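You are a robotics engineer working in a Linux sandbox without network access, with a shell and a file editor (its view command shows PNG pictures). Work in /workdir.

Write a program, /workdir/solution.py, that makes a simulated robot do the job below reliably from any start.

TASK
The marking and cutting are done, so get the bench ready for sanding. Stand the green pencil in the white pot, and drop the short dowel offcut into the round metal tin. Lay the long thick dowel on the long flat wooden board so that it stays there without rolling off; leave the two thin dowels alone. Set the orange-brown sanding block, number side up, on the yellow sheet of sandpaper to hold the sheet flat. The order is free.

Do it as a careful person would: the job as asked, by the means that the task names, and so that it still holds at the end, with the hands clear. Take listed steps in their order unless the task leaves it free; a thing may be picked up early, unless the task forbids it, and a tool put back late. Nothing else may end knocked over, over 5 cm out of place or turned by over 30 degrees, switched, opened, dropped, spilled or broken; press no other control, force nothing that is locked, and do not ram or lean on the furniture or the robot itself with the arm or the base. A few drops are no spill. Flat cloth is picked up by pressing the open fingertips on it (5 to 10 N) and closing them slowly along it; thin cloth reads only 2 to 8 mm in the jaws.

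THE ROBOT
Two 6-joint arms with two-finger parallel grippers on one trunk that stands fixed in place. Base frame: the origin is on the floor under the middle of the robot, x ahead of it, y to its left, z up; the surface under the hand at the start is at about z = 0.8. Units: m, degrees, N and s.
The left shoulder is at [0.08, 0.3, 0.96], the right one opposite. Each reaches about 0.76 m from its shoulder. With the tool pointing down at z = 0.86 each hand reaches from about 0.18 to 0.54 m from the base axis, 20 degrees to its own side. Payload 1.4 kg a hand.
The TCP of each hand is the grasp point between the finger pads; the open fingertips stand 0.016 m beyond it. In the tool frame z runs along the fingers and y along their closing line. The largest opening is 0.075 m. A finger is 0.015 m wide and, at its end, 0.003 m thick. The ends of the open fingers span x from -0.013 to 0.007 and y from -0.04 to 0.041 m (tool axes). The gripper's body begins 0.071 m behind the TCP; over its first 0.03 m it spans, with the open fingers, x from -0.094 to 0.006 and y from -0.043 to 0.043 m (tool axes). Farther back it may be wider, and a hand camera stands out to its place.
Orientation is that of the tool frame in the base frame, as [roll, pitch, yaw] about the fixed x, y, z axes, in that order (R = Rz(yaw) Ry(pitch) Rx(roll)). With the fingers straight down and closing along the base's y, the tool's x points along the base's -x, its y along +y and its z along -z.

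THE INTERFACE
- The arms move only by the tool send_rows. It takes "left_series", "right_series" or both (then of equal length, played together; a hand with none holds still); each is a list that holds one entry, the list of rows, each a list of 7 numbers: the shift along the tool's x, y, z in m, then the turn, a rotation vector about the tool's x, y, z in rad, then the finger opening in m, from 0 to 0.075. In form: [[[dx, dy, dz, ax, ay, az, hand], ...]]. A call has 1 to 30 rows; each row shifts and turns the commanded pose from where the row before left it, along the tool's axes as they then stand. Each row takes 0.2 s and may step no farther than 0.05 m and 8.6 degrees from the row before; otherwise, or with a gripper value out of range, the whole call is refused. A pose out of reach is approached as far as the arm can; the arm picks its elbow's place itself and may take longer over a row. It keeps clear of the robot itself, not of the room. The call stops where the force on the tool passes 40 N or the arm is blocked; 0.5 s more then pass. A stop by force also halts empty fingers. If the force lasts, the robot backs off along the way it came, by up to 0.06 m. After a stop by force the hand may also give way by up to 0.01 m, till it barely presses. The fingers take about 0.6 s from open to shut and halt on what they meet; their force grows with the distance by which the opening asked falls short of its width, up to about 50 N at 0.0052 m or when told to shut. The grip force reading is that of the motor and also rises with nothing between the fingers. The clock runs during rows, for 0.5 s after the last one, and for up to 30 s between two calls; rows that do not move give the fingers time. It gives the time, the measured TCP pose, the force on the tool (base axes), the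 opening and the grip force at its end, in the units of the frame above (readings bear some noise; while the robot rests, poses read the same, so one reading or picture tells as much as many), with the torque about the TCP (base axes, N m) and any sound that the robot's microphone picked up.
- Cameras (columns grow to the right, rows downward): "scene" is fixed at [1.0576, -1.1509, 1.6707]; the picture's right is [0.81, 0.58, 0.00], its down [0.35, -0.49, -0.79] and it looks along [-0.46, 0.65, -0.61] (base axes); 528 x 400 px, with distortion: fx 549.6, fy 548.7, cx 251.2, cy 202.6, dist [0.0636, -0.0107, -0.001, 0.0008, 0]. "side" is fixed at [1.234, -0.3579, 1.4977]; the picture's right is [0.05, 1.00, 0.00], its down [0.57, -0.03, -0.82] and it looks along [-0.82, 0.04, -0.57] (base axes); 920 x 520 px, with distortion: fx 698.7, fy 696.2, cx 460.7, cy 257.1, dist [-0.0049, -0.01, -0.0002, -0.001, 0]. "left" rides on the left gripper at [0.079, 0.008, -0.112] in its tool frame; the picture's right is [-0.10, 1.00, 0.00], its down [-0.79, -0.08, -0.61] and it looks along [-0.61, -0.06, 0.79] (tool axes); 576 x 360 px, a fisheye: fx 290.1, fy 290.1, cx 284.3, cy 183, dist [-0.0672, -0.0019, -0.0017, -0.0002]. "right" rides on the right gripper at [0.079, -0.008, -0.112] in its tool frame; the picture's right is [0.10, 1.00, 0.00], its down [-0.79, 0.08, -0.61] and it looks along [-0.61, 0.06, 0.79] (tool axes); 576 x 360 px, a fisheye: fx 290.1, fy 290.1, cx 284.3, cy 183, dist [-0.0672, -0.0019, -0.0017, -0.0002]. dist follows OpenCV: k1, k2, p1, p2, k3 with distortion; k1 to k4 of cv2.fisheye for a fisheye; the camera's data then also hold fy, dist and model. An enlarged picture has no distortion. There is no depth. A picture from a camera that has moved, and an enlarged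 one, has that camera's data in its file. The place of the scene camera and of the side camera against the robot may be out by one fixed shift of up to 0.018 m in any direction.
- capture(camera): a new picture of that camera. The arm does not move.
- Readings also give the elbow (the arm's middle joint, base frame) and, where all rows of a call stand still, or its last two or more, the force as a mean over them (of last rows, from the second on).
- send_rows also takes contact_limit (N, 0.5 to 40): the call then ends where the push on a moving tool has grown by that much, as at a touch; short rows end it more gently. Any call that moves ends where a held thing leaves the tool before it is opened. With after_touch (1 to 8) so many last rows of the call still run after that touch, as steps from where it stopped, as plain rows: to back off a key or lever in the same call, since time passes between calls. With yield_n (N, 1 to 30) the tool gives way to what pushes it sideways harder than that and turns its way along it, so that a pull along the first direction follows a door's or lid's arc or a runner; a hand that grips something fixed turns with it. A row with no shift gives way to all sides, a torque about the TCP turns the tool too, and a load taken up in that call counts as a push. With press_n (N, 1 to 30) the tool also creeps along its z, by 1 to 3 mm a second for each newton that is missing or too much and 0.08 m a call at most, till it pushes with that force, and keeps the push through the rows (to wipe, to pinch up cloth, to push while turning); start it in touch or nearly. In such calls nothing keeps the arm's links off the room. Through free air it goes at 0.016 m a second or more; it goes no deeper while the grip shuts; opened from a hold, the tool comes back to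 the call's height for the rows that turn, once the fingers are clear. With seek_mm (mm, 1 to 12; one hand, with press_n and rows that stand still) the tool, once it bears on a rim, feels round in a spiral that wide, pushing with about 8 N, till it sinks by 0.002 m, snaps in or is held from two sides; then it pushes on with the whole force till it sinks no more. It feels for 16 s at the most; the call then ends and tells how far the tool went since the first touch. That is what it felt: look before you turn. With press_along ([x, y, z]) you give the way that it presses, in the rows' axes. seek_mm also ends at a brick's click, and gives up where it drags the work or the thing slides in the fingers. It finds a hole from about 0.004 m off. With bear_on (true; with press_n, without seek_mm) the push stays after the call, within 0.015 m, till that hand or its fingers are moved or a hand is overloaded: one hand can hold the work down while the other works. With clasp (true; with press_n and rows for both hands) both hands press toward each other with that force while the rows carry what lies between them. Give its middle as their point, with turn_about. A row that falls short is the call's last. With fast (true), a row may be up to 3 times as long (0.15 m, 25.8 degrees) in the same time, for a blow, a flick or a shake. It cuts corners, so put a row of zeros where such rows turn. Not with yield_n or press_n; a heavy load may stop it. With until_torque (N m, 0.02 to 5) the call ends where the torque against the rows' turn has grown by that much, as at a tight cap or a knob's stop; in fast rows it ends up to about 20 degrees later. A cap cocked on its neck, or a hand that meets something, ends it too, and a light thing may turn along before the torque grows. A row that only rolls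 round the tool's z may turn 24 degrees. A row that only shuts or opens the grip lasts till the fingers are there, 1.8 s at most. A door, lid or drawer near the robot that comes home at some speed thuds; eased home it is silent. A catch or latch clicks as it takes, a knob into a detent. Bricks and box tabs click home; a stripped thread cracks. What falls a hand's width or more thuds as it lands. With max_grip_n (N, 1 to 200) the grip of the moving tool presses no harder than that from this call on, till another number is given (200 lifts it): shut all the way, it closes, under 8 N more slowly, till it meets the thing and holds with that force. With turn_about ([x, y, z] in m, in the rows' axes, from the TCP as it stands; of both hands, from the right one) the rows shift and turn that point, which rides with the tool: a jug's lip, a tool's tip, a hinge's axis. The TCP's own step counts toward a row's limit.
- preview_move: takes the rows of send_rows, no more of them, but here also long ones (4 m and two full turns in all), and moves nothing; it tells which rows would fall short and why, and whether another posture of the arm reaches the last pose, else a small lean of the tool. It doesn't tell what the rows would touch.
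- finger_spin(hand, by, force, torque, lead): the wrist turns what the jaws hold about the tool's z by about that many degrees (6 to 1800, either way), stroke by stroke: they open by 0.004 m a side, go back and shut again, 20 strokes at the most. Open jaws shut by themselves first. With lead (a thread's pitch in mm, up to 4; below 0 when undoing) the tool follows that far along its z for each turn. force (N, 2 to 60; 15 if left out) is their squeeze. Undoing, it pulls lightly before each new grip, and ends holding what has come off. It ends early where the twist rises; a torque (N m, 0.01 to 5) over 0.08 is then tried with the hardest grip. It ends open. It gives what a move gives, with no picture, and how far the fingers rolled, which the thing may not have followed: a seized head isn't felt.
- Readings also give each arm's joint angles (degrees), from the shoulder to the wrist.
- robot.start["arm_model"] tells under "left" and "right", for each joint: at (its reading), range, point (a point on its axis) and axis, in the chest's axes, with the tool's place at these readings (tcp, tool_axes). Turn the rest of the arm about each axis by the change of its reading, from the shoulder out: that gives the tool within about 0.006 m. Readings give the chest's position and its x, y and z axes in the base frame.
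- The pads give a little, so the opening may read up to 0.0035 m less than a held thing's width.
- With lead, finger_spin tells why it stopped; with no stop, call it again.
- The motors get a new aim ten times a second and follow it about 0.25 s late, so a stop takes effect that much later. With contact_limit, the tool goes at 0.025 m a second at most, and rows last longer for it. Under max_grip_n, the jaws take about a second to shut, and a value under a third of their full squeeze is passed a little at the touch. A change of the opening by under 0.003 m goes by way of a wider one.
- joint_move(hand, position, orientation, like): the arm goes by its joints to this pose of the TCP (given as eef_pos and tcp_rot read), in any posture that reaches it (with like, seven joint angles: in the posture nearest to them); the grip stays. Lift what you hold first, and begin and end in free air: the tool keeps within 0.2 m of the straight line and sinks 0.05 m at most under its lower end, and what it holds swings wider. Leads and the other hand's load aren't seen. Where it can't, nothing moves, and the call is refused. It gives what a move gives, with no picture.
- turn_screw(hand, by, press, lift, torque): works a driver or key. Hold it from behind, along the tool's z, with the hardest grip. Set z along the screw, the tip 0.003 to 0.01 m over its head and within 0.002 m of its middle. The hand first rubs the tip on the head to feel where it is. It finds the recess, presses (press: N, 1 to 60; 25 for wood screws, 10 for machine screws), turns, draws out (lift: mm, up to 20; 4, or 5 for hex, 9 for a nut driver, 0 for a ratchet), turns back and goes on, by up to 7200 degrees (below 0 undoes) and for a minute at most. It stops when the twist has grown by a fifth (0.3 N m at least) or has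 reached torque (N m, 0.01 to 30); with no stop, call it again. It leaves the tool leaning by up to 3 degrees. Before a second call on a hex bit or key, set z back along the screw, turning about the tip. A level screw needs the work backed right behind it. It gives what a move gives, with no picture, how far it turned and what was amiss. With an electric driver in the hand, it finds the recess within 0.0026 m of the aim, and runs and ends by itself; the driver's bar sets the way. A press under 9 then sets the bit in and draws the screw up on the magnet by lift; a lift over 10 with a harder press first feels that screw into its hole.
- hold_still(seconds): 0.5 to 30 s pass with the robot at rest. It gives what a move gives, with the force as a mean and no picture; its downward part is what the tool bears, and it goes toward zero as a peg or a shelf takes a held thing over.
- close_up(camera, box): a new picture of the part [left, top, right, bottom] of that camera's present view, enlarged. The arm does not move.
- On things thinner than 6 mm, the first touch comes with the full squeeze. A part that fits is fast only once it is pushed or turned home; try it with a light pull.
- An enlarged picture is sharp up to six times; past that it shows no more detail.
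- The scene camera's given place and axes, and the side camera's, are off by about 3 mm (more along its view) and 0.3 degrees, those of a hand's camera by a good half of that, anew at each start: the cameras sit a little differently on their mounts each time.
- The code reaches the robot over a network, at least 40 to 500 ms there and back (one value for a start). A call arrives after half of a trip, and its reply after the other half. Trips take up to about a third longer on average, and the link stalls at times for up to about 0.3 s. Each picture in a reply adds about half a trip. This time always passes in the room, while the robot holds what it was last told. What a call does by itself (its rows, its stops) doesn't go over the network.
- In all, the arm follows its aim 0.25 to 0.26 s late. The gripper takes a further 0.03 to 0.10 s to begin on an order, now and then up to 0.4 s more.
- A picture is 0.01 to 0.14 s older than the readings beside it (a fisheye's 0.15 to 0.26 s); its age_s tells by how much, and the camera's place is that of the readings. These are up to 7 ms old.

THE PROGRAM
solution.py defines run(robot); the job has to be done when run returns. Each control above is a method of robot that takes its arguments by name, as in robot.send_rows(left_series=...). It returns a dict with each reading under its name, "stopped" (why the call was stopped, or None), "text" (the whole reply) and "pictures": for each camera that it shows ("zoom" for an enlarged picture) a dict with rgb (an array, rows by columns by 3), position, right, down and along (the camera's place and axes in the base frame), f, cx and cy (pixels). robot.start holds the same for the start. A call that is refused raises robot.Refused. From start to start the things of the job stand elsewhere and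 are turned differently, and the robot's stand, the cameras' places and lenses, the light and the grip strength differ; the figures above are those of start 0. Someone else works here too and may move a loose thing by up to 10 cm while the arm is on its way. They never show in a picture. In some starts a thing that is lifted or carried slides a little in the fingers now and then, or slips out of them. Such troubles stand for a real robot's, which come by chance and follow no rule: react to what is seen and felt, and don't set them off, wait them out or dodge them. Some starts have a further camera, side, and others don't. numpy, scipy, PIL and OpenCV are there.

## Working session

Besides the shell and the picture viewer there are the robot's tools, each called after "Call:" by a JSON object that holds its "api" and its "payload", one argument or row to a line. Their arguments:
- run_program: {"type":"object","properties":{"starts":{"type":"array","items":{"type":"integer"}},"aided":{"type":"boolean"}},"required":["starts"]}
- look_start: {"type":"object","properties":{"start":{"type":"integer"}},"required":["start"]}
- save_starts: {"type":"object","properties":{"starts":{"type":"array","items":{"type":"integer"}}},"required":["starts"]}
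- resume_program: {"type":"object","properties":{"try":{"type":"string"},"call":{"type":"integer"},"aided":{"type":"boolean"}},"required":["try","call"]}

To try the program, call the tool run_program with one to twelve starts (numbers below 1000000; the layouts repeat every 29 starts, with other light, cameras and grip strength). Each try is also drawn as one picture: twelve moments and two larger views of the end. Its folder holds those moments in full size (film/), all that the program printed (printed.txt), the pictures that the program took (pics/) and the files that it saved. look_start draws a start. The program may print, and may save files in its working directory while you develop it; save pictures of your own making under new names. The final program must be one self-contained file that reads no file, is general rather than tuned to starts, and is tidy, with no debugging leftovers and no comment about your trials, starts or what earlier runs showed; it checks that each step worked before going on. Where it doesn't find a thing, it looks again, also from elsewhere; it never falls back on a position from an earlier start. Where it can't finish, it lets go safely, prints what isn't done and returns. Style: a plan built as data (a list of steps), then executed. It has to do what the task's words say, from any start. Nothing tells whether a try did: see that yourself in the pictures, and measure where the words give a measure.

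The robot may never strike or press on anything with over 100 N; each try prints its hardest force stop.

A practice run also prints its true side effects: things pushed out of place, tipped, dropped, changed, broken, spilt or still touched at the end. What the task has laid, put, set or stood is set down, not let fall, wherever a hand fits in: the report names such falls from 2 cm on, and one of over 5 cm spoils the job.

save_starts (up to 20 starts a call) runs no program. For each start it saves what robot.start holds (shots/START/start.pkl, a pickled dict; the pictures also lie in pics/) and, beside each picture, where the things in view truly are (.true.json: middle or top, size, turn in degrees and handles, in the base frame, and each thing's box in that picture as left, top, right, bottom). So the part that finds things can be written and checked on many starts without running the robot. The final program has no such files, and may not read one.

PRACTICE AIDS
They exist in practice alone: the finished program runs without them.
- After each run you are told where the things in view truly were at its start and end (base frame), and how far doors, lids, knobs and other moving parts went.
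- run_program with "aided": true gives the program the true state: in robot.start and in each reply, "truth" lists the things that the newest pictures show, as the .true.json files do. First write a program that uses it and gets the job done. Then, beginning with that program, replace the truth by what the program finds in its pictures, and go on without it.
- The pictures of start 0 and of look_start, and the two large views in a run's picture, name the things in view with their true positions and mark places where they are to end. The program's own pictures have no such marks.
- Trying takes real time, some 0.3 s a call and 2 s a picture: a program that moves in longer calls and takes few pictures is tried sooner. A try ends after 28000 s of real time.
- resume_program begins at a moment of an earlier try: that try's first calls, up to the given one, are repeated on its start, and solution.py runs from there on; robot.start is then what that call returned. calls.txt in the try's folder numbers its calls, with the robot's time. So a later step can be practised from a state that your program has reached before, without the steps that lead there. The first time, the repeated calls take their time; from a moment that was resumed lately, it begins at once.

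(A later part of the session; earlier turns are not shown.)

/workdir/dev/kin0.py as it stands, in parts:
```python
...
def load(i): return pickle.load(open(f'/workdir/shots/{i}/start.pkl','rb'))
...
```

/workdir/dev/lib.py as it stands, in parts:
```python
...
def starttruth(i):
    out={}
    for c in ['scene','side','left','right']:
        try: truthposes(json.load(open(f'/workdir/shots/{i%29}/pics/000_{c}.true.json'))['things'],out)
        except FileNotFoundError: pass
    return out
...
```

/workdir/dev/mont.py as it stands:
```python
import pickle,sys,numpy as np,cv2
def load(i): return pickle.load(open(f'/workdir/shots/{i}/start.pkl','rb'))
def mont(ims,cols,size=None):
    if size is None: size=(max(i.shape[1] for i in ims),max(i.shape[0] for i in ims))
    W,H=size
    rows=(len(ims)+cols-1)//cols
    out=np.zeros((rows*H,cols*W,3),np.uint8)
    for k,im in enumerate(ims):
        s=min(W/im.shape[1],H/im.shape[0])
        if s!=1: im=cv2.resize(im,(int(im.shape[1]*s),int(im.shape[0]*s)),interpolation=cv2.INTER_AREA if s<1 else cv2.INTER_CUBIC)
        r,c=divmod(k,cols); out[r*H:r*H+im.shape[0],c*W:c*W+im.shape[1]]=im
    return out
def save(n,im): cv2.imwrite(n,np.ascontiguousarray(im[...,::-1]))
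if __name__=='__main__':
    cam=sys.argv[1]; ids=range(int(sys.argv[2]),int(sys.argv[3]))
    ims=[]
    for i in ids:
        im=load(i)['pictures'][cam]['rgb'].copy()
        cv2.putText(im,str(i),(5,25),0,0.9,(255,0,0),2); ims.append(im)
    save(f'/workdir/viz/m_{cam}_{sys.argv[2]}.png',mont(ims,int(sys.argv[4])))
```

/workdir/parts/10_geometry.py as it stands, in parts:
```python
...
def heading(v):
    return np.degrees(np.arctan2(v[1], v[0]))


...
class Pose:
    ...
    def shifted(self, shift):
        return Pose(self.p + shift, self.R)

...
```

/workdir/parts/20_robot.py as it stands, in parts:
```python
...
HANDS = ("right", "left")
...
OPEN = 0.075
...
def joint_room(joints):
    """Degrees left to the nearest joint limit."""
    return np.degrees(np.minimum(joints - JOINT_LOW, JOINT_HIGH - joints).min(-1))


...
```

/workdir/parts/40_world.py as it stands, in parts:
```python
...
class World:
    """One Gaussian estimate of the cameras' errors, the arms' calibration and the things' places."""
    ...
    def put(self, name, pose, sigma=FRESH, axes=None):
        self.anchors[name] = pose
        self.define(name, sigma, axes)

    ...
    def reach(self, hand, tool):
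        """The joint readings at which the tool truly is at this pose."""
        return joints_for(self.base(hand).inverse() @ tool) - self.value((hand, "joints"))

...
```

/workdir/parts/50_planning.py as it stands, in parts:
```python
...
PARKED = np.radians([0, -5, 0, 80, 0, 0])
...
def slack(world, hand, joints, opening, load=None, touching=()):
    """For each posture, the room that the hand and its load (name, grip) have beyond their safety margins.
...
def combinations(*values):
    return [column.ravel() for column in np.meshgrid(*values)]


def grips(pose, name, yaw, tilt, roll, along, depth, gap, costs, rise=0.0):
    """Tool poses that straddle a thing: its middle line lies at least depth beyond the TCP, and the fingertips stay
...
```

```bash
cd /workdir && cat parts/70_job.py; cat dev/debug.py dev/build.sh
```

```text
# ---------------------------------------------------------------- finding things

LOOKOUTS = {"right": np.radians([(0, 13, -5, 74, 0, 0), (-22, 36, -34, 76, 0, 0), (21, 30, -23, 73, 0, -25)]),
            "left": np.radians([(-24, 31, -28, 79, 0, 0), (-35, 35, -25, 68, 0, 25)])}


def survey(rig):
    """Look the bench over with every camera, which also tells how the arms truly stand."""
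    world = rig.world
    for hand in HANDS:
        rig.shift(hand, UP * 0.1, 0.15)
        rig.follow(hand, between(world.joints[hand], PARKED), 0.17, keep_bias=False)
    for camera in itertools.chain(rig.fixed_cameras, tour(rig, reversed(HANDS))):
        rig.look(camera, [name for name in KINDS if not world.knows(name) or KINDS[name].long])


def tour(rig, hands):
    """Take the hands to their lookouts, yielding the camera at each."""
    for hand in hands:
        for lookout in LOOKOUTS[hand]:
            rig.travel(hand, lookout)
            yield hand
        rig.park(hand)


def viewpoints(rig, names):
    """Cameras to seek things with, one after the other; the hands move only as the need arises."""
    world = rig.world
    yield from rig.fixed_cameras
    rig.park(*HANDS)
    yield from rig.fixed_cameras
    for name in filter(world.knows, sorted(names)):
        top = world.pose(name).p + UP * KINDS[name].size[2] / 2
        views = [Choice(cost, hand, tool, back) for hand in HANDS if not world.loads[hand]
                 for cost, tool, back in views_onto(top).ranked(world, hand, OPEN)[:1]]
        if views:
            _, hand, tool, _ = min(views, key=lambda view: view.cost)
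            rig.travel(hand, world.reach(hand, tool))
            yield hand
            rig.park(hand)
    yield from tour(rig, HANDS)


def sight(rig, names, cameras):
    """Look till each of the things has been seen; returns those that no camera showed."""
    unseen = set(names)
    for camera in cameras:
        unseen -= rig.look(camera, [name for name in KINDS if name in unseen]).seen
        if not unseen:
            break
    return unseen


def find(rig, *names):
    """Make sure of where things are now: near their last places first, then anywhere on the bench."""
    for _ in range(2):
        names = sight(rig, names, viewpoints(rig, names))
        if not names:
            return
        rig.world.astray |= names
    raise Trouble(f"the {' and the '.join(sorted(names))} cannot be found")


def apart(name, first, second):
    """How far the outline of a thing lies apart between two poses."""
    corners = KINDS[name].body.corners
    return np.linalg.norm(first.out(corners)[:, None] - second.out(corners), axis=-1).min(1).max()


# ---------------------------------------------------------------- taking and placing

AWKWARD = 9.0  # the cost of a grip from which a thing is better moved first


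def drag(rig, name, press, shift):
    """Draw a thing along the bench with the fingertips on its top."""
    world, hand = rig.world, press.hand
    planned = world.pose(name)
    rig.park(other_hand(hand))
    rig.jaws(hand, DRAG_OPENING)
    rig.travel(hand, world.reach(hand, press.tool.shifted(press.back)))
    if not sight(rig, [name], (hand, *rig.fixed_cameras)) and apart(name, world.pose(name), planned) < 0.008:
        rig.settle(hand, press.tool.shifted(0.4 * press.back), 0.003)
        rig.settle(hand, press.tool.shifted(-UP * 0.004), 0.002)
        start = world.pose(name).inverse() @ world.tool(hand)
        rig.shift(hand, shift, 0.03)
        world.put(name, planned.shifted((world.tool(hand).p - (planned @ start).p) * (1, 1, 0)))
        world.astray.add(name)
        rig.shift(hand, UP * 0.05)
    rig.park(hand)
    find(rig, name)


def hover(rig, step):
    """Bring an open hand close over the thing, wherever that is moved to meanwhile. Returns the grip to take."""
    world, name = rig.world, step.thing
    for _ in range(5):
        choice = choose_grip(world, step)
        if choice is None:
            raise Trouble(f"the {name} cannot be gripped where it is")
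        hand, planned = choice.hand, world.pose(name)
        grip, cameras = planned.inverse() @ choice.tool, (hand, *rig.fixed_cameras)
        rig.park(other_hand(hand))
        rig.jaws(hand, KINDS[name].opening)
        rig.travel(hand, world.reach(hand, choice.tool.shifted(choice.back)))
        if sight(rig, [name], cameras):
            find(rig, name)
        elif apart(name, world.pose(name), planned) < 0.008:
            rig.settle(hand, (world.pose(name) @ grip).shifted(0.65 * choice.back), 0.003)
            if not sight(rig, [name], cameras) and apart(name, world.pose(name), planned) < 0.012:
                return choice._replace(tool=world.pose(name) @ grip)
            rig.shift(hand, 0.5 * choice.back)
    raise Trouble(f"the {name} is not where it was seen")


def pick(rig, step):
    """Take the step's thing and lift it a little. Returns the hand that holds it."""
    world, name = rig.world, step.thing
    find(rig, name, step.target)
    for _ in range(2):
        choice = choose_grip(world, step)
        remedy = (choice is None or choice.cost > AWKWARD) and choose_drag(world, step, choice)
        if not remedy:
            break
        drag(rig, name, *remedy)
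    _, hand, tool, back = hover(rig, step)
    for part, tolerance in ((0.45, 0.0015), (0.2, 0.003), (0.0, 0.0015)):
        miss = rig.settle(hand, tool.shifted(part * back), tolerance)
    if miss > 0.005:
        raise Trouble(f"the fingers do not get down round the {name}")
    rig.jaws(hand, 0.0, 5)
    if not rig.holds(hand, name):
        raise Trouble(f"the fingers missed the {name}")
    tool = world.tool(hand)
    world.put(name, world.pose(name).shifted(-tool.R[:, 1] * tool.into(world.pose(name).p)[1]))
    world.origins[name] = world.pose(name)
    world.take_hold(hand, name)
    rig.shift(hand, 0.035 * unit(back))
    rig.look(hand)
    return hand


def recheck(rig, step, hand):
    """Look at the target, and at a held thing that may swivel. Returns whether the target was seen."""
    views = [rig.look(hand, [step.target])]
    views += [rig.look(camera, [step.target] + [step.thing] * step.swivels) for camera in rig.fixed_cameras]
    return any(step.target in view.seen for view in views)


def place(rig, step, hand):
    """Bring the held thing to its target, wherever that is moved to meanwhile, and let go of it there."""
    world, name, sought = rig.world, step.thing, False
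    for _ in range(6):
        choice = choose_spot(world, step, hand, world.loads[hand][1])
        if choice is None:
            raise Trouble(f"the {step.target} cannot be reached with the {name}")
        goal = world.pose(step.target).inverse() @ choice.tool @ world.loads[hand][1].inverse()
        rig.travel(hand, world.reach(hand, choice.tool.shifted(choice.back)))
        if not (recheck(rig, step, hand) or sought):
            find(rig, step.target)
            sought = True
            continue
        planned = world.pose(step.target)
        tool = planned @ goal @ world.loads[hand][1]
        if np.linalg.norm(tool.minus(choice.tool) * (1, 1, 1, 0.1, 0.1, 0.1)) > 0.008:
            continue
        lower(rig, hand, tool, choice.back)
        sight(rig, [step.target], (hand, *rig.fixed_cameras))
        if apart(step.target, world.pose(step.target), planned) < 0.015:
            return let_go(rig, hand, choice.back, step.target if step.target in HOLLOW else None)
        rig.shift(hand, choice.back)
    raise Trouble(f"the {name} cannot be lined up with the {step.target}")


def lower(rig, hand, tool, back):
    """Ease the held thing down to where it is let go, or till it bears on something just short of there."""
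    rig.settle(hand, tool.shifted(back), 0.006)
    rig.settle(hand, tool.shifted(unit(back) * 0.012), 0.004)
    if rig.settle(hand, tool, 0.002, 0.02) > 0.03:
        raise Trouble(f"something is in the way of the {rig.world.loads[hand][0]}")
    rig.ease(hand)


def let_go(rig, hand, back, vessel=None):
    """Open just enough to free the thing and keep it from rolling, then wider, and leave the way the hand came."""
    world = rig.world
    name = world.lose_hold(hand)
    if vessel:
        world.forget(name)
        world.inside[name] = vessel
    rig.jaws(hand, KINDS[name].width + 0.006, 8)
    rig.jaws(hand, KINDS[name].width + 0.016, 5)
    rig.shift(hand, unit(back) * 0.08)
    rig.look(hand)


def put_back(rig, hand):
    """Set the held thing down on the bench again: where it came from, or else right below."""
    world = rig.world
    name, grip = world.loads[hand]
    spots = onto_bench(world.origins[name], grip).ranked(world, hand, KINDS[name].width + 0.014, (name, grip),
                                                         ("bench",))
    try:
        for _, tool, back in spots[:1]:
            rig.travel(hand, world.reach(hand, tool.shifted(back)))
            lower(rig, hand, tool, back)
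    except Trouble as trouble:
        print(f"While putting the {name} back: {trouble}")
    if world.loads[hand]:
        height = world.pose(name).out(KINDS[name].body.corners)[:, 2].min() - BENCH_Z
        for _ in range(int(height / 0.01)):
            if rig.settle(hand, world.tool(hand).shifted(-UP * 0.01), 0.004) > 0.004:
                break
        world.astray.add(name)
        let_go(rig, hand, UP)


def clear_hands(rig):
    """Put down what is held, draw the hands back from the work and park them."""
    world = rig.world
    for hand in HANDS * 2:
        try:
            tool = world.tool(hand)
            if world.loads[hand]:
                put_back(rig, hand)
            elif tool.p[2] < BENCH_Z + 0.13:
                rig.jaws(hand, max(rig.openings[hand], world.widths[hand] + 0.015))
                rig.shift(hand, 0.07 * unit(UP - 0.5 * tool.R[:, 2]))
            rig.park(hand)
        except Trouble as trouble:
            print(f"While clearing the {hand} hand: {trouble}")


# ---------------------------------------------------------------- the job

WARM, GREEN, DARK = np.array([1, 0, -1]), np.array([-1, 1, 0]), np.array([-0.25, -0.25, 0])


def shows_patch(rig, name, hue, area):
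    """Whether some camera shows such a patch on the thing's top or in its mouth."""
    for camera in viewpoints(rig, [name]):
        view = rig.look(camera, [name])
        if name in view.seen and rig.world.patch_area(view, name, hue) > area:
            return True
    return False


def resting_place(rig, name, support):
    """A thing's pose in its support's frame, or None while it is still moving."""
    world, poses = rig.world, []
    for _ in range(2):
        rig.note(rig.robot.hold_still(seconds=1.5))
        world.astray.add(name)
        find(rig, name, support)
        poses.append(world.pose(support).inverse() @ world.pose(name))
    return poses[1] if apart(name, *poses) < 0.012 else None


def dowel_lies_on_board(rig):
    place, half = resting_place(rig, "dowel", "board"), KINDS["board"].size / 2
    if place is None:
        return False
    ends = place.out(np.outer([-1, 1], (half[0], 0, 0)))
    return abs(place.p[0]) < 0.1 and (abs(ends[:, 1]) < half[1] - 0.012).all() and (ends[:, 2] > half[2]).all()


def block_lies_on_sheet(rig):
    place = resting_place(rig, "block", "sheet")
    return place is not None and np.hypot(*place.p[:2]) < 0.03 and shows_patch(rig, "block", DARK, 4e-5)


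def offcut_is_in_tin(rig):
    return not rig.world.knows("offcut") and shows_patch(rig, "tin", WARM, 6e-5)


def pencil_is_in_pot(rig):
    return not rig.world.knows("pencil") and shows_patch(rig, "pot", GREEN, 6e-5)


Step = namedtuple("Step", "words thing target grips spots check rests_on swivels", defaults=((), False))
PLAN = [
    Step("lay the thick dowel on the board", "dowel", "board", dowel_grips, along_board, dowel_lies_on_board,
         rests_on=("board",)),
    Step("drop the offcut into the tin", "offcut", "tin", offcut_grips, into_tin, offcut_is_in_tin),
    Step("set the sanding block on the sandpaper", "block", "sheet", block_grips, onto_sheet, block_lies_on_sheet,
         rests_on=("bench",)),
    Step("stand the pencil in the pot", "pencil", "pot", pencil_grips, into_pot, pencil_is_in_pot, swivels=True),
]
ATTEMPTS = 3
ROUNDS = 3


def succeeds(rig, words, action):
    """Run an action that tells whether it worked; after trouble, the hands are cleared."""
    try:
        return action(rig)
    except Trouble as trouble:
        print(f"While trying to {words}: {trouble}")
        clear_hands(rig)
        return False


def carry_out(rig, step):
    def attempt(rig):
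        hand = pick(rig, step)
        place(rig, step, hand)
        rig.park(hand)
        return step.check(rig)

    return any(succeeds(rig, step.words, attempt) for _ in range(ATTEMPTS))


def run(robot):
    rig, left = Rig(robot), PLAN
    succeeds(rig, "look the bench over", survey)
    for _ in range(ROUNDS):
        for step in left:
            carry_out(rig, step)
        left = [step for step in PLAN if not succeeds(rig, step.words, step.check)]
        if not left:
            break
    clear_hands(rig)
    print("Not done: " + "; ".join(step.words for step in left) if left else "The bench is ready for sanding.")


# ---- development wrapper (not part of the final program)
import pickle as _pickle, time as _time, traceback as _tb
np.set_printoptions(precision=1, suppress=True, linewidth=220)
_NAMES={'pencil':'pencil','pen pot':'pot','dowel end':'offcut','scrap tin':'tin','thick four-spot dowel':'dowel','backer board':'board','coarse sanding block':'block','sandpaper sheet':'sheet'}
_LOG=[];_T=[0];_N=[0]
class _Spy:
    def __init__(s,robot): s._r=robot; s.start=robot.start; s.Refused=robot.Refused; _LOG.append(('start',{},robot.start))
    def __getattr__(s,n):
        f=getattr(s._r,n)
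        def g(**k):
            r=f(**k); _N[0]+=1; _LOG.append((n,k,dict(r))); _T[0]=r.get('t',_T[0])
            if r.get('stopped'): print(f'#{_N[0]} STOPPED',r['stopped'])
            for key in r:
                if 'sound' in key or 'reach' in key or 'heard' in key: print(f'#{_N[0]} NOTE',key,r[key])
            return r
        return g
def _show(w,v,label):
    im=v.rgb.copy()
    for n in w.anchors:
        o=w.outline(v,n); off,cl=o.edges(3); g=(cl>.5)&(abs(off)<1.6)
        for uv,col in((o.pixels[g],(0,255,255)),(o.pixels[~g],(255,0,0))):
            for q in uv: cv2.circle(im,tuple((q*16).astype(int)),10,col,-1,cv2.LINE_AA,4)
    cv2.putText(im,label,(5,22),0,.7,(255,255,0),2); return im
_look=Rig.look
def _dlook(s,camera,*a,**k):
    w=s.world; before=_pickle.dumps((w.mean,w.cov,{n:(p.p,p.R) for n,p in w.anchors.items()},dict(w.joints),dict(w.widths),dict(w.bench_shades),dict(w.inside),{h:l and (l[0],l[1].p,l[1].R) for h,l in w.loads.items()},set(w.astray)))
    P0={n:w.pose(n) for n in w.anchors}; t=_time.process_time(); v=_look(s,camera,*a,**k)
    for n in v.moved:
        if n in P0 and _N[0]>20 and apart(n,P0[n],w.pose(n))>.012: print(f'#{_N[0]} JUMP {camera} {n} {apart(n,P0[n],w.pose(n))*1e3:.0f}',w.holder(n) or '')
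    _LOG.append(('look',dict(camera=camera,args=a,call=_N[0]),before))
    o=f'#{_N[0]} t{_T[0]:.0f} {camera} {_time.process_time()-t:.1f}s '+''.join(str(min(9,int(v.support[n]*10))) if v.share.get(n,0)>.1 else '-' for n in KINDS)+f' moved {v.moved}'
    T={_NAMES[t['name']]:np.array(t['centre']) for t in _LOG[-2][2].get('truth',[]) if t['name'] in _NAMES}
    d={n:(w.pose(n).p-T[n])*1e3 for n in T if w.knows(n)}
    if len(d)>=5 or not hasattr(s,'_off'): s._off=np.median(list(d.values()),0)*(1,1,0) if d else np.zeros(3)
    o+=''.join(f' {n}{e-s._off}' for n,e in d.items() if np.linalg.norm(e-s._off)>5)
    for h,l in w.loads.items():
        if l: g=l[1].inverse(); o+=f' | {l[0]} in hand {g.p*1e3} ax {np.degrees(np.arctan2(g.R[2,0],abs(g.R[0,0]))):.0f} w {w.widths[h]*1e3:.1f}'
    print(o); cv2.imwrite(f'v{_N[0]:03d}.jpg',_show(w,v,f'{_N[0]} {camera}')[...,::-1]); return v
Rig.look=_dlook
_FIRST=[];_glide=Rig.glide
def _dglide(s,hand,*a,**k): _glide(s,hand,*a,**k); _FIRST.append(s.world.tool(hand).p)
Rig.glide=_dglide
_travel=Rig.travel
def _dtravel(s,hand,goal):
    _travel(s,hand,goal); print(f'#{_N[0]} travel {hand} to {s.world.tool(hand,goal).p*1e3} err {(s.world.tool(hand).p-s.world.tool(hand,goal).p)*1e3}')
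Rig.travel=_dtravel
_settle=Rig.settle
def _dsettle(s,hand,tool,*a,**k):
    _FIRST.clear(); n=_N[0]; m=_settle(s,hand,tool,*a,**k); r=_LOG[-1][2]
    print(f'#{_N[0]} settle x{_N[0]-n} to {tool.p*1e3} err {(s.world.tool(hand).p-tool.p)*1e3} first {(_FIRST[0]-tool.p)*1e3} lead {(read_pose(hand,s.aims[hand]).p-read_pose(hand,s.world.joints[hand]).p)*1e3} F {np.array(r[hand+"_force"])}'); return m
Rig.settle=_dsettle
_jaws=Rig.jaws
def _djaws(s,hand,opening,*a,**k):
    p=s.world.tool(hand).p; n=_N[0]; _jaws(s,hand,opening,*a,**k); r=_LOG[-1][2]
    if n==_N[0]: return
    print(f'#{_N[0]} jaws {opening*1e3:.0f} -> {s.world.widths[hand]*1e3:.1f} grip {r[hand+"_grasp_force"]} moved {(s.world.tool(hand).p-p)*1e3}')
Rig.jaws=_djaws
for _nm in ('drag','put_back','find'):
    def _wrap(f,nm):
        def g(rig,*a): print(f'#{_N[0]} {nm}' if nm=='find' else f'{_N[0]} {nm}',[x for x in a if isinstance(x,(str,np.ndarray))]); return f(rig,*a)
        return g
    globals()[_nm]=_wrap(globals()[_nm],_nm)
_pa=World.patch_area
def _dpa(s,v,n,h): a=_pa(s,v,n,h); print(f'#{_N[0]} patch {n} {a*1e6:.0f}'); return a
World.patch_area=_dpa
def _chk(f):
    def g(rig):
        n=_N[0]; r=f(rig); print(('#' if r and _N[0]-n<9 else '')+f'{_N[0]} check {f.__name__} {r} in {_N[0]-n} calls'); return r
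    return g
PLAN=[s._replace(check=_chk(s.check)) for s in PLAN]
_run=run
def run(robot):
    import io,contextlib
    buf=io.StringIO()
    with contextlib.redirect_stdout(buf):
        try: _run(_Spy(robot))
        except Exception: print('TROUBLE CRASH',_tb.format_exc())
    open('trace.txt','w').write(buf.getvalue())
    print('\n'.join(l[:200] for l in buf.getvalue().splitlines() if not l.startswith('#') or 'STOPPED' in l or 'JUMP' in l))
    _pickle.dump(_LOG,open('log.pkl','wb'))
#!/bin/bash
cd /workdir; cat parts/*.py > solution.py
[ "$1" != final ] && cat dev/debug.py >> solution.py
python3 -c "import ast;ast.parse(open('/workdir/solution.py').read())"; wc -l solution.py
```

```bash
cd /workdir && cat dev/lib.py dev/t_plan.py dev/t_find.py dev/sh.sh dev/tr.py dev/vv.py; ls; ls runs 2>/dev/null | tail -30
```

```text
import sys,pickle,json,glob,time
sys.path.insert(0,'/workdir/dev')
for _f in sorted(glob.glob('/workdir/parts/[1-9]*.py')): exec(compile(open(_f).read(),_f,'exec'))
from mont import load,mont,save
np.set_printoptions(precision=1,suppress=True,linewidth=220)
NAMES={'pencil':'pencil','pen pot':'pot','dowel end':'offcut','scrap tin':'tin','thick four-spot dowel':'dowel','backer board':'board','coarse sanding block':'block','sandpaper sheet':'sheet','thin dowel':'thin dowel','fine sanding block':'grey block'}
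def truthposes(T,out=None):
    out={} if out is None else out
    for t in T:
        if t['name']=='backer board top': t=dict(name='backer board',centre=[*t['top'][:2],.819],yaw=t['yaw'])
        n=NAMES.get(t['name'])
        if not n: continue
        y=t.get('yaw')
        if y is None: c=np.array(t['own_corners']); y=heading(c[0]-c[3])
        if n=='thin dowel' and n in out and abs(out[n].p[0]-t['centre'][0])>.01: n='other thin dowel'
        out[n]=flat_pose(*t['centre'],y)
    return out
def starttruth(i):
    out={}
    for c in ['scene','side','left','right']:
        try: truthposes(json.load(open(f'/workdir/shots/{i%29}/pics/000_{c}.true.json'))['things'],out)
        except FileNotFoundError: pass
    return out
def feed(w,r):
    for h in HANDS:
        T=Pose(np.array(r[h+'_eef_pos'])-SHOULDER[h],Rotation.from_euler('xyz',r[h+'_tcp_rot'],degrees=True).as_matrix())
        w.joints[h]=joints_for(T); w.widths[h]=r[h+'_width']
def show(w,v,S=1,robot=True,label=''):
    im=cv2.resize(v.rgb,None,fx=S,fy=S,interpolation=cv2.INTER_CUBIC)
    def dots(uv,col,r=10):
        for q in (uv+.5)*S-.5: cv2.circle(im,tuple((q*16).astype(int)),r,col,-1,cv2.LINE_AA,4)
    for n in w.anchors:
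        o=w.outline(v,n); off,cl=o.edges(3); g=(cl>.5)&(abs(off)<1.6); dots(o.pixels[g],(0,255,255)); dots(o.pixels[~g],(255,0,0))
    if robot:
        for s,P in v.robot_parts:
            X,sp,_=silhouette(s,P,v.pose.p); X=(X[:,None]+np.linspace(-.5,.5,12)[:,None]*sp[:,None]).reshape(-1,3); uv,ok=v.project(X); dots(uv[ok],(255,0,255),5)
    cv2.putText(im,label,(5,22),0,.7,(255,255,0),2)
    return im
def errs(w,T):
    names=[n for n in T if w.knows(n) and 'thin' not in n]
    if not names: return 'nothing'
    d={n:w.pose(n).p-T[n].p for n in names}; m=np.median(list(d.values()),0); o=f'off {m[:2]*1e3} '
    for n in T:
        if not w.knows(n): o+=f'[{n} MISSING] '
        elif n in d:
            e=np.linalg.norm(d[n]-m)*1e3; y=(heading(w.pose(n).R[:,0])-heading(T[n].R[:,0])+90)%180-90 if len(KINDS[n].turns)>1 and n!='offcut' else 0
            o+=f'{n[:3]} {e:.0f}' +(f'/{y:.0f}' if abs(y)>2 else '')+('!!! ' if e>10 or abs(y)>5 else ' ')
    return o
def restore(run,call,apply=True):
    """World right after (or before) the look whose capture was call number `call`."""
    L=pickle.load(open(glob.glob('/workdir/runs/'+run+'*')[0]+'/log.pkl','rb'))
    for k,e in enumerate(L):
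        if e[0]=='look' and e[1]['call']==call: break
    else: raise KeyError(call)
    st=pickle.loads(e[2]); w=World()
    w.mean,w.cov,an,w.joints,w.widths,w.bench_shades,w.inside,lo=st[:8]
    w.astray=st[8] if len(st)>8 else set()
    w.anchors={n:Pose(*p) for n,p in an.items()}; w.loads={h:l and (l[0],Pose(l[1],l[2])) for h,l in lo.items()}
    cam=e[1]['camera']; pic=L[k-1][2]['pictures'][cam]
    v=w.observe(cam,pic,*e[1]['args']) if apply else None
    return w,v,pic,e[1],L[k-1][2]
from lib import *
def desc(w,c):
    q=np.degrees(w.reach(c.hand,c.tool)); z=c.tool.R[:,2]
    return f'{c.hand[0]} c{c.cost:.0f} t{np.degrees(np.arccos(-z[2].clip(-1,1))):.0f} r{np.degrees(np.arcsin(c.tool.R[2,1])):.0f}'
for i in eval(sys.argv[1]):
    w=World(); T=starttruth(i)
    for n,p in T.items(): w.put(n,p.shifted([float(sys.argv[2]),0,0]))
    for h in HANDS: w.joints[h]=PARKED; w.widths[h]=OPEN
    o='';t=time.time()
    for st in PLAN:
        c=choose_grip(w,st)
        if not c or c.cost>AWKWARD:
            o+=st.thing+(f' {desc(w,c)}' if c else ' NONE'); d=choose_drag(w,st,c)
            if d: o+=f' drag {desc(w,d[0])} {d[1][:2]*1e3} > '; w.put(st.thing,w.pose(st.thing).shifted(d[1])); c=choose_grip(w,st)
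        if not c: continue
        g=w.pose(st.thing).inverse()@c.tool; s=choose_spot(w,st,c.hand,g)
        if c.cost>5 or o.endswith('> '): o+=f'{st.thing} {desc(w,c)} > {desc(w,s)[2:]} | '
        w.put(st.thing,s.tool@g.inverse())
        if st.target in HOLLOW:
            w.forget(st.thing); w.inside[st.thing]=st.target
            vs=views_onto(w.pose(st.target).p+UP*KINDS[st.target].size[2]/2).ranked(w,'right',OPEN)
            if not vs or vs[0][0]>5: o+=f' view {st.target} {vs and round(vs[0][0],1)} '
    if o: print(i,o,f'{time.time()-t:.0f}s',flush=True)
from lib import *
cams=sys.argv[1].split(','); ims=[]
for i in eval(sys.argv[2]):
    s=load(i);w=World();feed(w,s);t=time.time();o=''
    for c in cams:
        v=w.observe(c,s['pictures'][c],[n for n in KINDS if not w.knows(n)])
        ims.append(show(w,v,label=f'{i} {c}'))
        o+=' '+''.join(str(min(9,int(v.support[n]*10))) if n in v.support else '-' for n in KINDS)
    print(i,f'{time.time()-t:.1f}s',o,errs(w,starttruth(i)),f"z {w.value('shift')[2]*1e3:.0f}",flush=True)
save('/workdir/viz/a.png',mont(ims[:12],3))
#!/bin/bash
awk -v a=$2 -v b=$3 '{n=$1; sub(/#/,"",n); n+=0; if(n>0)m=n; if(m>=a&&m<=b)print}' /workdir/runs/$1/trace.txt | cut -c1-${4:-150}
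# truth changes over a run: python dev/tr.py RUN  (things not in a hand: jumps; things in a hand: pose in the read tool frame)
from lib import *
L=pickle.load(open(glob.glob('/workdir/runs/'+sys.argv[1]+'*')[0]+'/log.pkl','rb'))
last={};n=0;keys=set()
for e in L:
    if e[0]=='look': continue
    n+=e[0]!='start'; r=e[2]
    if 'right_eef_pos' not in r: continue
    for t in r.get('truth',[]):
        nm=NAMES.get(t['name'],t['name'] if t['name'] in('palm sander','tape measure','cordless drill') else None)
        if not nm or 'thin' in nm: continue
        c=np.array(t['centre']); y=t.get('yaw') or 0
        if nm in last and (np.linalg.norm(c-last[nm][0])>(.003 if nm in KINDS else .0005)) and (len(sys.argv)<3 or nm in sys.argv[2]):
            h=min(HANDS,key=lambda h:np.linalg.norm(r[h+'_eef_pos']-c)); T=Pose(r[h+'_eef_pos'],Rotation.from_euler('xyz',r[h+'_tcp_rot'],degrees=True).as_matrix())
            print(f"#{last[nm][2]}-{n} t{r['t']:.0f} {e[0][:4]} {nm} by {(c-last[nm][0])*1e3} yaw {last[nm][1]}>{y} z{c[2]} | in {h} {T.into(c)*1e3} w{r[h+'_width']*1e3:.0f}")
        last[nm]=c,y,n
import sys,glob,cv2
from mont import mont,save
run=glob.glob('/workdir/runs/'+sys.argv[1]+'*')[0]
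ims=[cv2.imread(f'{run}/v{int(n):03d}.jpg')[...,::-1] for n in sys.argv[2].split(',')]
W=int(sys.argv[4]) if len(sys.argv)>4 else 576
save('/workdir/viz/a.png',mont(ims,int(sys.argv[3]) if len(sys.argv)>3 else 3,(W,W*5//8)))
dev
parts
parts_v1
pics
runs
shots
solution.py
start0
viz
003_start0
004_start12
004_start18
004_start4
004_start9
005_start0
006_start0
006_start1
006_start3
006_start4
007_start60
007_start63
007_start65
007_start66
007_start68
007_start69
007_start71
007_start72
008_start65
009_start65
010_start102
010_start103
010_start105
010_start71
010_start92
010_start93
```

```bash
cd /workdir/dev && export OPENBLAS_NUM_THREADS=1 && python - <<'E'
from lib import *
for i in range(29):
    T=starttruth(i)
    print(i,' '.join(f"{n[:3]}({T[n].p[0]:.2f},{T[n].p[1]:.2f}"+(f",{heading(T[n].R[:,0])%180:.0f})" if n in('pencil','block','sheet','board','dowel') else ')') for n in ('pencil','pot','offcut','tin','block','sheet','board','dowel','grey block') if n in T))
E
```

```text
0 pen(0.53,-0.29,98) pot(0.56,-0.64) off(0.55,-0.51) tin(0.62,-0.33) blo(0.55,0.10,18) she(0.57,-0.11,10) boa(0.33,-0.33,93) dow(0.45,-0.33,90) gre(0.70,0.33)
1 pen(0.52,-0.36,90) pot(0.65,-0.51) off(0.67,-0.42) tin(0.62,-0.25) blo(0.55,0.13,5) she(0.57,-0.11,10) boa(0.33,-0.33,93) dow(0.45,-0.33,90) gre(0.70,0.33)
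2 pen(0.53,-0.29,89) pot(0.61,-0.57) off(0.62,-0.40) tin(0.65,-0.27) blo(0.65,0.12,111) she(0.57,-0.06,10) boa(0.33,-0.28,93) dow(0.45,-0.28,90) gre(0.70,0.38)
3 pen(0.45,-0.45,102) pot(0.48,-0.69) off(0.59,-0.56) tin(0.55,-0.45) blo(0.53,-0.03,36) she(0.52,-0.21,10) boa(0.28,-0.43,93) dow(0.40,-0.43,90) gre(0.65,0.23)
4 pen(0.47,-0.32,90) pot(0.54,-0.66) off(0.53,-0.36) tin(0.60,-0.26) blo(0.47,0.16,4) she(0.52,-0.11,10) boa(0.28,-0.33,93) dow(0.40,-0.33,90) gre(0.65,0.33)
5 pen(0.54,-0.43,79) pot(0.58,-0.67) off(0.68,-0.53) tin(0.65,-0.37) blo(0.55,0.07,108) she(0.57,-0.16,10) boa(0.33,-0.38,93) dow(0.45,-0.38,90) gre(0.70,0.28)
6 pen(0.57,-0.41,90) pot(0.64,-0.64) off(0.64,-0.52) tin(0.66,-0.34) blo(0.69,0.01,89) she(0.62,-0.16,10) boa(0.38,-0.38,93) dow(0.49,-0.28,92) gre(0.75,0.28)
7 pen(0.48,-0.41,74) pot(0.55,-0.71) off(0.54,-0.53) tin(0.59,-0.44) blo(0.50,0.01,11) she(0.52,-0.21,10) boa(0.28,-0.43,93) dow(0.40,-0.43,90) gre(0.65,0.23)
8 pen(0.51,-0.35,106) pot(0.65,-0.61) off(0.66,-0.41) tin(0.62,-0.26) blo(0.58,0.13,102) she(0.57,-0.11,10) boa(0.33,-0.33,93) dow(0.45,-0.33,90) gre(0.70,0.33)
9 pen(0.46,-0.26,76) pot(0.53,-0.62) off(0.64,-0.51) tin(0.59,-0.39) blo(0.53,0.08,26) she(0.52,-0.11,10) boa(0.28,-0.33,93) dow(0.40,-0.33,90) gre(0.65,0.33)
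10 pen(0.54,-0.41,81) pot(0.60,-0.61) off(0.64,-0.52) tin(0.63,-0.30) blo(0.56,-0.01,162) she(0.57,-0.16,10) boa(0.33,-0.38,93) dow(0.45,-0.38,90) gre(0.70,0.28)
11 pen(0.59,-0.51,3) pot(0.64,-0.65) off(0.54,-0.43) tin(0.65,-0.33) blo(0.58,0.03,52) she(0.57,-0.16,10) boa(0.33,-0.38,93) dow(0.43,-0.41,91) gre(0.70,0.28)
12 pen(0.46,-0.38,90) pot(0.52,-0.54) off(0.62,-0.42) tin(0.60,-0.31) blo(0.57,0.06,30) she(0.52,-0.16,10) boa(0.28,-0.38,93) dow(0.40,-0.30,90) gre(0.65,0.28)
13 pen(0.62,-0.40,178) pot(0.56,-0.61) off(0.60,-0.46) tin(0.63,-0.30) blo(0.57,0.09,31) she(0.57,-0.16,10) boa(0.33,-0.38,93) dow(0.45,-0.38,90) gre(0.70,0.28)
14 pen(0.47,-0.36,90) pot(0.51,-0.57) off(0.53,-0.43) tin(0.57,-0.33) blo(0.51,0.04,148) she(0.52,-0.11,10) boa(0.28,-0.33,93) dow(0.40,-0.33,90) gre(0.65,0.33)
15 pen(0.47,-0.38,91) pot(0.52,-0.66) off(0.56,-0.45) tin(0.55,-0.33) blo(0.51,0.04,169) she(0.52,-0.16,10) boa(0.28,-0.38,93) dow(0.39,-0.30,92) gre(0.65,0.28)
16 pen(0.51,-0.42,74) pot(0.62,-0.64) off(0.68,-0.43) tin(0.64,-0.31) blo(0.49,0.09,174) she(0.57,-0.16,10) boa(0.33,-0.38,93) dow(0.45,-0.38,90) gre(0.70,0.28)
17 pen(0.53,-0.42,4) pot(0.50,-0.59) off(0.61,-0.52) tin(0.53,-0.31) blo(0.56,0.15,48) she(0.52,-0.11,10) boa(0.28,-0.33,93) dow(0.40,-0.33,90) gre(0.65,0.33)
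18 pen(0.53,-0.32,105) pot(0.55,-0.70) off(0.69,-0.57) tin(0.64,-0.32) blo(0.63,0.07,73) she(0.57,-0.16,10) boa(0.33,-0.38,93) dow(0.45,-0.38,90) gre(0.70,0.28)
19 pen(0.56,-0.42,30) pot(0.59,-0.70) off(0.60,-0.51) tin(0.59,-0.29) blo(0.63,0.01,56) she(0.57,-0.16,10) boa(0.33,-0.38,93) dow(0.45,-0.38,90) gre(0.70,0.28)
20 pen(0.50,-0.36,77) pot(0.58,-0.70) off(0.54,-0.49) tin(0.64,-0.34) blo(0.47,0.09,137) she(0.57,-0.16,10) boa(0.33,-0.38,93) dow(0.45,-0.38,90) gre(0.70,0.28)
21 pen(0.47,-0.41,90) pot(0.49,-0.68) off(0.60,-0.49) tin(0.54,-0.33) blo(0.58,-0.01,38) she(0.52,-0.16,10) boa(0.28,-0.38,93) dow(0.40,-0.38,90) gre(0.65,0.28)
22 pen(0.48,-0.25,90) pot(0.61,-0.50) off(0.59,-0.38) tin(0.56,-0.22) blo(0.57,0.18,29) she(0.52,-0.01,10) boa(0.28,-0.23,93) dow(0.40,-0.23,90) gre(0.65,0.43)
23 pen(0.45,-0.32,94) pot(0.57,-0.63) off(0.65,-0.50) tin(0.57,-0.28) blo(0.47,0.13,163) she(0.52,-0.11,10) boa(0.28,-0.33,93) dow(0.40,-0.33,90) gre(0.65,0.33)
24 pen(0.45,-0.41,90) pot(0.59,-0.60) off(0.58,-0.50) tin(0.56,-0.40) blo(0.48,0.06,162) she(0.52,-0.16,10) boa(0.28,-0.38,93) dow(0.40,-0.38,90) gre(0.65,0.28)
25 pen(0.59,-0.47,125) pot(0.55,-0.63) off(0.68,-0.52) tin(0.56,-0.28) blo(0.58,0.04,117) she(0.57,-0.11,10) boa(0.33,-0.33,93) dow(0.45,-0.33,90) gre(0.70,0.33)
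26 pen(0.46,-0.34,100) pot(0.50,-0.67) off(0.55,-0.48) tin(0.57,-0.37) blo(0.57,0.09,29) she(0.52,-0.16,10) boa(0.28,-0.38,93) dow(0.39,-0.35,91) gre(0.65,0.28)
27 pen(0.61,-0.51,27) pot(0.54,-0.70) off(0.62,-0.63) tin(0.58,-0.35) blo(0.61,0.04,79) she(0.57,-0.21,10) boa(0.33,-0.43,93) dow(0.45,-0.43,90) gre(0.70,0.23)
28 pen(0.50,-0.43,85) pot(0.64,-0.60) off(0.57,-0.59) tin(0.62,-0.36) blo(0.53,0.04,90) she(0.57,-0.16,10) boa(0.33,-0.38,93) dow(0.45,-0.38,90) gre(0.70,0.28)
```

View /workdir/shots/6/pics/000_side.png

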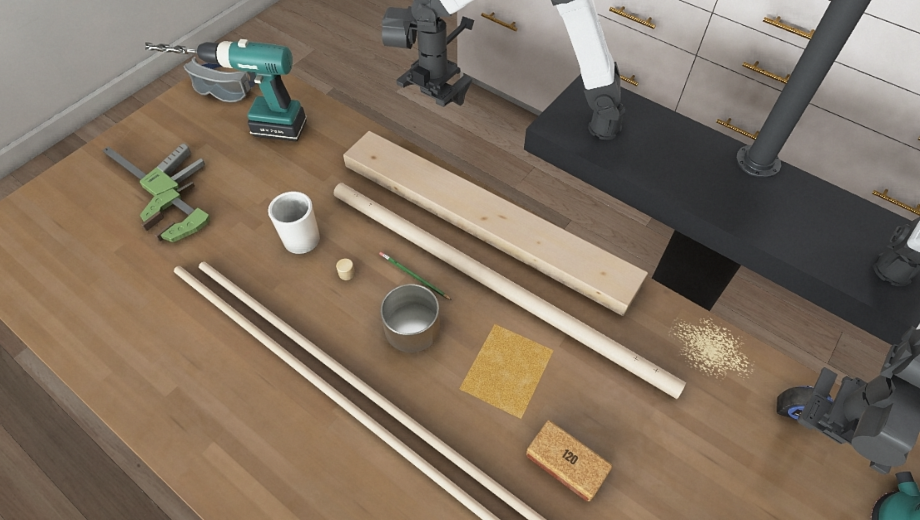

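```bash
cd /workdir/dev && export OPENBLAS_NUM_THREADS=1 && cat > t_skew.py <<'E'
from lib import *
for i in (6,5,2,8,18,25,27,28,19):
    w=World(); T=starttruth(i)
    for n,p in T.items(): w.put(n,p)
    for h in HANDS: w.joints[h]=PARKED; w.widths[h]=OPEN
    pose=w.pose('block')
    if i==6: print({n:T[n].p for n in T if 'thin' in n}, [ (n,T[n].p*1e3) for n in T if 'thin' in n])
    yaw,sk,tilt,roll,along=combinations([0,180],np.arange(-30,31,5),[-52,-48,-44,-40,-30,-15,0,15,30,40,44,48,52],np.arange(-20,21,5),[0,-.02,.02,-.038,.038,-.048,.048])
    o=grips(pose,'block',yaw+sk,tilt,roll,along,0.004,0.004,0*yaw)
    res=[]
    for h in HANDS:
        q=np.stack([w.reach(h,o.tools.shifted(p*o.backs)) for p in (0,1)],1); room=joint_room(q).min(1)
        k=np.where(room>2)[0]
        if len(k):
            s=np.concatenate([slack(w,h,q[b,0],OPEN,None,('block','bench')) for b in np.array_split(k,1+len(k)//200)]); k=k[s>0]
        for j in k: res.append((abs(sk[j])/10+abs(roll[j])/10+abs(along[j])/.06,h[0],yaw[j],sk[j],tilt[j],roll[j],along[j],round(room[j],1)))
    res.sort(); print(i,len(res))
    for r in res[:6 if i==6 else 3]: print('   ',*[round(x,3) if not isinstance(x,str) else x for x in r])
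E
python t_skew.py; python - <<'E'
import pickle
s=pickle.load(open('/workdir/shots/6/start.pkl','rb'))
print([j['range'] for j in s['arm_model']['left']['joints']] if 'joints' in s['arm_model']['left'] else s['arm_model']['left'])
E
```

```text
{} []
6 81
    3.333 r 0 -10 52 -20 -0.02 8.7
    3.5 l 180 15 48 -20 0.0 9.0
    3.5 r 0 -15 48 -20 0.0 8.5
    3.633 r 0 -10 48 -20 -0.038 6.1
    3.633 r 0 -10 52 -20 -0.038 14.1
    3.8 r 0 -10 48 -20 -0.048 9.7
5 4173
    0.0 l 0 0 30 0 0.0 33.4
    0.0 l 0 0 40 0 0.0 48.4
    0.0 l 0 0 44 0 0.0 44.9
2 1307
    0.0 l 0 0 48 0 0.0 10.9
    0.0 l 0 0 52 0 0.0 21.6
    0.333 l 0 0 44 0 -0.02 6.1
8 2856
    0.0 l 0 0 -30 0 0.0 7.8
    0.0 l 0 0 -15 0 0.0 5.6
    0.0 l 180 0 30 0 0.0 8.0
18 1220
    0.633 r 180 0 52 0 0.038 7.3
    0.8 r 180 0 52 0 0.048 15.2
    0.833 r 180 -5 52 0 0.02 4.4
25 2779
    0.0 l 0 0 30 0 0.0 2.7
    0.0 l 0 0 40 0 0.0 37.3
    0.0 l 0 0 44 0 0.0 45.1
27 1803
    0.333 r 0 0 52 0 -0.02 13.8
    0.5 r 0 -5 52 0 0.0 16.0
    0.5 r 0 0 48 -5 0.0 9.2
28 5123
    0.0 l 0 0 -30 0 0.0 8.9
    0.0 l 0 0 -15 0 0.0 6.5
    0.0 l 180 0 30 0 0.0 20.5
19 1761
    0.0 r 0 0 44 0 0.0 8.9
    0.0 r 0 0 48 0 0.0 23.2
    0.0 r 0 0 52 0 0.0 32.5
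{'at': [-0.29, 26.69, 0.0, 93.13, 59.86, 90.35, -0.23], 'range': [[-148.0, 173.0], [-88.0, 118.0], [0.0, 0.0], [2.0, 175.0], [-88.0, 88.0], [2.0, 178.0], [-118.0, 118.0]], 'point': [[0.06, 0.3, -0.0409], [0.08, 0.3001, 0.0], [0.08, 0.3001, 0.0], [0.1986, 0.3007, 0.2359], [0.441, 0.3019, 0.1661], [0.4809, 0.3021, 0.0923], [0.4416, 0.3022, 0.0568]], 'axis': [[0.0, 0.0, -1.0], [-0.0051, 1.0, 0.0], [0.0, 0.0, 0.0], [-0.0051, 1.0, 0.0], [-0.0051, 1.0, 0.0], [1.0, 0.0051, 0.0056], [-0.0056, -0.0062, 1.0]], 'slides': [False, False, False, False, False, False, False], 'tcp': [0.3983, 0.3029, -0.0745], 'tool_axes': [[-1.0, -0.0011, -0.0056], [-0.0012, 1.0, 0.0062], [0.0056, 0.0062, -1.0]]}
```

```bash
cd /workdir/dev && export OPENBLAS_NUM_THREADS=1 && (python t_plan.py "range(0,29,2)" 0 > /tmp/a.txt & python t_plan.py "range(1,29,2)" 0 > /tmp/b.txt; wait; sort -n /tmp/a.txt /tmp/b.txt); ./sh.sh 010_start93 60 135 170 | grep -v "travel" | head -70
```

```text
5 block l c15 t49 r-10 drag l c0 t20 r0 [-77.9 -45. ] > block r c1 t30 r0 > c0 t30 r0 |  7s
6 block NONE drag r c3 t60 r-0 [-90.   0.] > block r c8 t49 r-10 > c0 t49 r-10 |  2s
11 pencil r c5 t30 r0 > c4 t60 r-22 |  3s
18 block r c6 t48 r-5 > c1 t48 r-5 |  1s
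#60 t111 side 0.8s 99956999993 moved [] pencil[-0.1  5.9 -0. ] offcut[-128.4  997.3   -0. ]
#61 t111 scene 0.6s 9999799999- moved [] pencil[-0.1  5.8 -0. ] offcut[-128.3  997.2   -0. ]
#62 t111 side 0.8s 99956999993 moved [] pencil[-0.   5.8 -0. ] offcut[-128.5  997.4   -0. ]
#64 t122 left 0.5s --93-----72 moved [] pencil[-0.   5.8 -0. ] offcut[-128.6  997.5   -0. ]
#67 t134 right 0.4s 999--9-97-- moved [] pencil[ 0.   5.9 -0. ] offcut[-128.8  998.3   -0. ]
#70 JUMP right offcut 16 
#70 t144 right 1.0s 99939999999 moved ['offcut'] pencil[-0.   5.9 -0. ] offcut[-125.2 1009.9    0. ]
While trying to drop the offcut into the tin: the offcut cannot be gripped where it is
#71 find ['offcut', 'tin']
#72 t157 scene 0.6s 9999799999- moved [] pencil[-0.1  5.9 -0. ] offcut[-125.1 1009.9    0. ]
#73 t157 side 0.8s 99956999992 moved [] pencil[-0.   5.9 -0. ] offcut[-125.3 1010.1    0. ]
#74 t157 scene 0.6s 9999799999- moved [] pencil[-0.1  5.8 -0. ] offcut[-125.2 1010.     0. ]
#75 t157 side 0.8s 99956999992 moved [] pencil[-0.   5.8 -0. ] offcut[-125.3 1010.1    0. ]
#77 t166 left 0.6s --92-----71 moved [] pencil[-0.   5.8 -0. ] offcut[-125.3 1010.1    0. ]
#80 t179 right 0.4s 999--9-97-- moved [] pencil[-0.1  5.8 -0. ] offcut[-125.3 1010.2    0. ]
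#83 t188 right 0.9s 99929999899 moved [] pencil[-0.2  5.8 -0. ] offcut[-125.1 1011.2    0. ]
While trying to drop the offcut into the tin: the offcut cannot be gripped where it is
#84 find ['offcut', 'tin']
#85 t202 scene 0.6s 9999799999- moved [] pencil[-0.2  5.7 -0. ] offcut[-125.  1011.2    0. ]
#86 t202 side 0.8s 99956999991 moved [] pencil[-0.1  5.8 -0. ] offcut[-125.1 1011.3    0. ]
#87 t202 scene 0.6s 9999799999- moved [] pencil[-0.1  5.7 -0. ] offcut[-125.  1011.3    0. ]
#88 t202 side 0.8s 99956999991 moved [] pencil[-0.   5.8 -0. ] offcut[-125.2 1011.3    0. ]
#90 t212 left 0.7s --92-----71 moved [] pencil[-0.1  5.8 -0. ] offcut[-125.2 1011.3    0. ]
#93 t225 right 0.5s 999--9-97-- moved [] pencil[-0.   5.8 -0. ] offcut[-125.2 1011.4    0. ]
#96 t234 right 1.1s 99929999899 moved [] pencil[-0.1  5.7 -0.1] offcut[-124.8 1012.3    0. ]
While trying to drop the offcut into the tin: the offcut cannot be gripped where it is
#97 find ['block', 'sheet']
#98 t250 scene 1.3s 9999799999- moved [] pencil[-0.1  5.7 -0.1] offcut[-124.7 1012.2    0. ]
98 drag ['block', array([-0.1,  0. ,  0. ])]
#99 jaws 12 -> 12.3 grip 0.0 moved [-0.8 -0.8  0.7]
#101 t260 left 2.2s --2223892-- moved [] pencil[-0.2  5.7 -0.1] offcut[-124.6 1012.1    0. ]
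#102 settle x1 to [693.6  34.1 857.6] err [-0.2 -2.   0.8] first [-0.2 -2.   0.8] lead [-0.4 -1.6 -6.3] F [-9.3  3.9  0.3]
#106 settle x4 to [693.6  34.1 843.6] err [ 2.5 -1.5  3.1] first [ 1.4 -0.8  3.3] lead [ -8.6   5.2 -15.4] F [ 6.4 -2.2  1.3]
#109 find ['block']
#110 JUMP scene block 103 
#110 t280 scene 0.9s 9999899999- moved ['block'] pencil[-0.3  5.6 -0.1] offcut[-124.6 1012.1    0. ]
110 drag ['block', array([-0.1,  0. ,  0. ])]
#111 jaws 12 -> 12.3 grip 0.1 moved [-0.2  0.2 -0.1]
#113 JUMP right grey block 31 
#113 t289 right 2.5s --00--98-8- moved ['grey block'] offcut[-124.5 1011.1    0. ]
#116 settle x3 to [689.9   3.9 856.1] err [ 0.5 -0.1 -2.7] first [-1.9 -0.7 -7.3] lead [ 2.1  2.  12.3] F [ 5.3  2.9 -1.7]
#118 settle x2 to [689.9   3.9 842.1] err [2.7 1.9 4.1] first [ 2.5  2.2 12.2] lead [ -5.6  -3.4 -18.8] F [-3.2 -2.5  2.1]
#121 find ['block']
#122 JUMP scene block 93 
#122 t310 scene 0.9s 999989999-- moved ['block'] pencil[-0.3  5.5 -0.1] offcut[-124.5 1011.7    0. ]
While trying to set the sanding block on the sandpaper: the block cannot be gripped where it is
#122 find ['block', 'sheet']
#123 t310 scene 1.0s 999989999-- moved [] pencil[-0.3  5.4 -0.1] offcut[-124.5 1011.6    0. ]
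123 drag ['block', array([-0.1,  0. ,  0. ])]
TROUBLE CRASH Traceback (most recent call last):
  File "solution.py", line 1610, in run
    try: _run(_Spy(robot))
         ~~~~^^^^^^^^^^^^^
  File "solution.py", line 1528, in run
    carry_out(rig, step)
    ~~~~~~~~~^^^^^^^^^^^
  File "solution.py", line 1520, in carry_out
    return any(succeeds(rig, step.words, attempt) for _ in range(ATTEMPTS))
  File "solution.py", line 1520, in <genexpr>
    return any(succeeds(rig, step.words, attempt) for _ in range(ATTEMPTS))
               ~~~~~~~~^^^^^^^^^^^^^^^^^^^^^^^^^^
  File "solution.py", line 1506, in succeeds
    return action(rig)
  File "solution.py", line 1515, in attempt
    hand = pick(rig, step)
  File "solution.py", line 1335, in pick
    drag(rig, name, *remedy)
    ~~~~^^^^^^^^^^^^^^^^^^^^
  File "solution.py", line 1594, in g
    def g(rig,*a): print(f'#{_N[0]} {nm}' if nm=='find' else f'{_N[0]} {nm}',[x for x in a if isinstance(x,(str,np.ndarray))]); return f(rig,*a)
```

```bash
cd /workdir && sed -n 104,110p runs/010_start93/calls.txt | cut -c1-200; cat > solution.py <<'E'
import numpy as np
from scipy.spatial.transform import Rotation
np.set_printoptions(precision=1,suppress=True)
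def run(robot):
    r=robot.start
    def show(r,l):
        c=robot.capture(camera='scene')
        b=[t for t in c.get('truth',[]) if t['name']=='coarse sanding block']
        print(l,np.array(r['left_eef_pos'])*1e3,r['left_force'],r['stopped'],b and (b[0]['centre'],b[0]['yaw']))
    show(r,'start')
    R=Rotation.from_euler('xyz',r['left_tcp_rot'],degrees=True).as_matrix()
    down=(R.T@[0,0,-1.]).tolist()
    for f in (4,8):
        r=robot.send_rows(left_series=[[[0,0,0,0,0,0,.012]]*8],press_n=f,press_along=down); show(r,f'press {f}')
        d=(R.T@[-.004,0,0]).tolist()
        r=robot.send_rows(left_series=[[d+[0,0,0,.012]]*7],press_n=f,press_along=down); show(r,f'drag {f}')
    print(r['text'][:600])
E
```

```text
104 266.3 s send_rows
105 267.4 s send_rows
106 268.4 s send_rows
107 273.3 s send_rows
108 275.4 s send_rows
109 280.1 s send_rows
110 280.3 s capture
```

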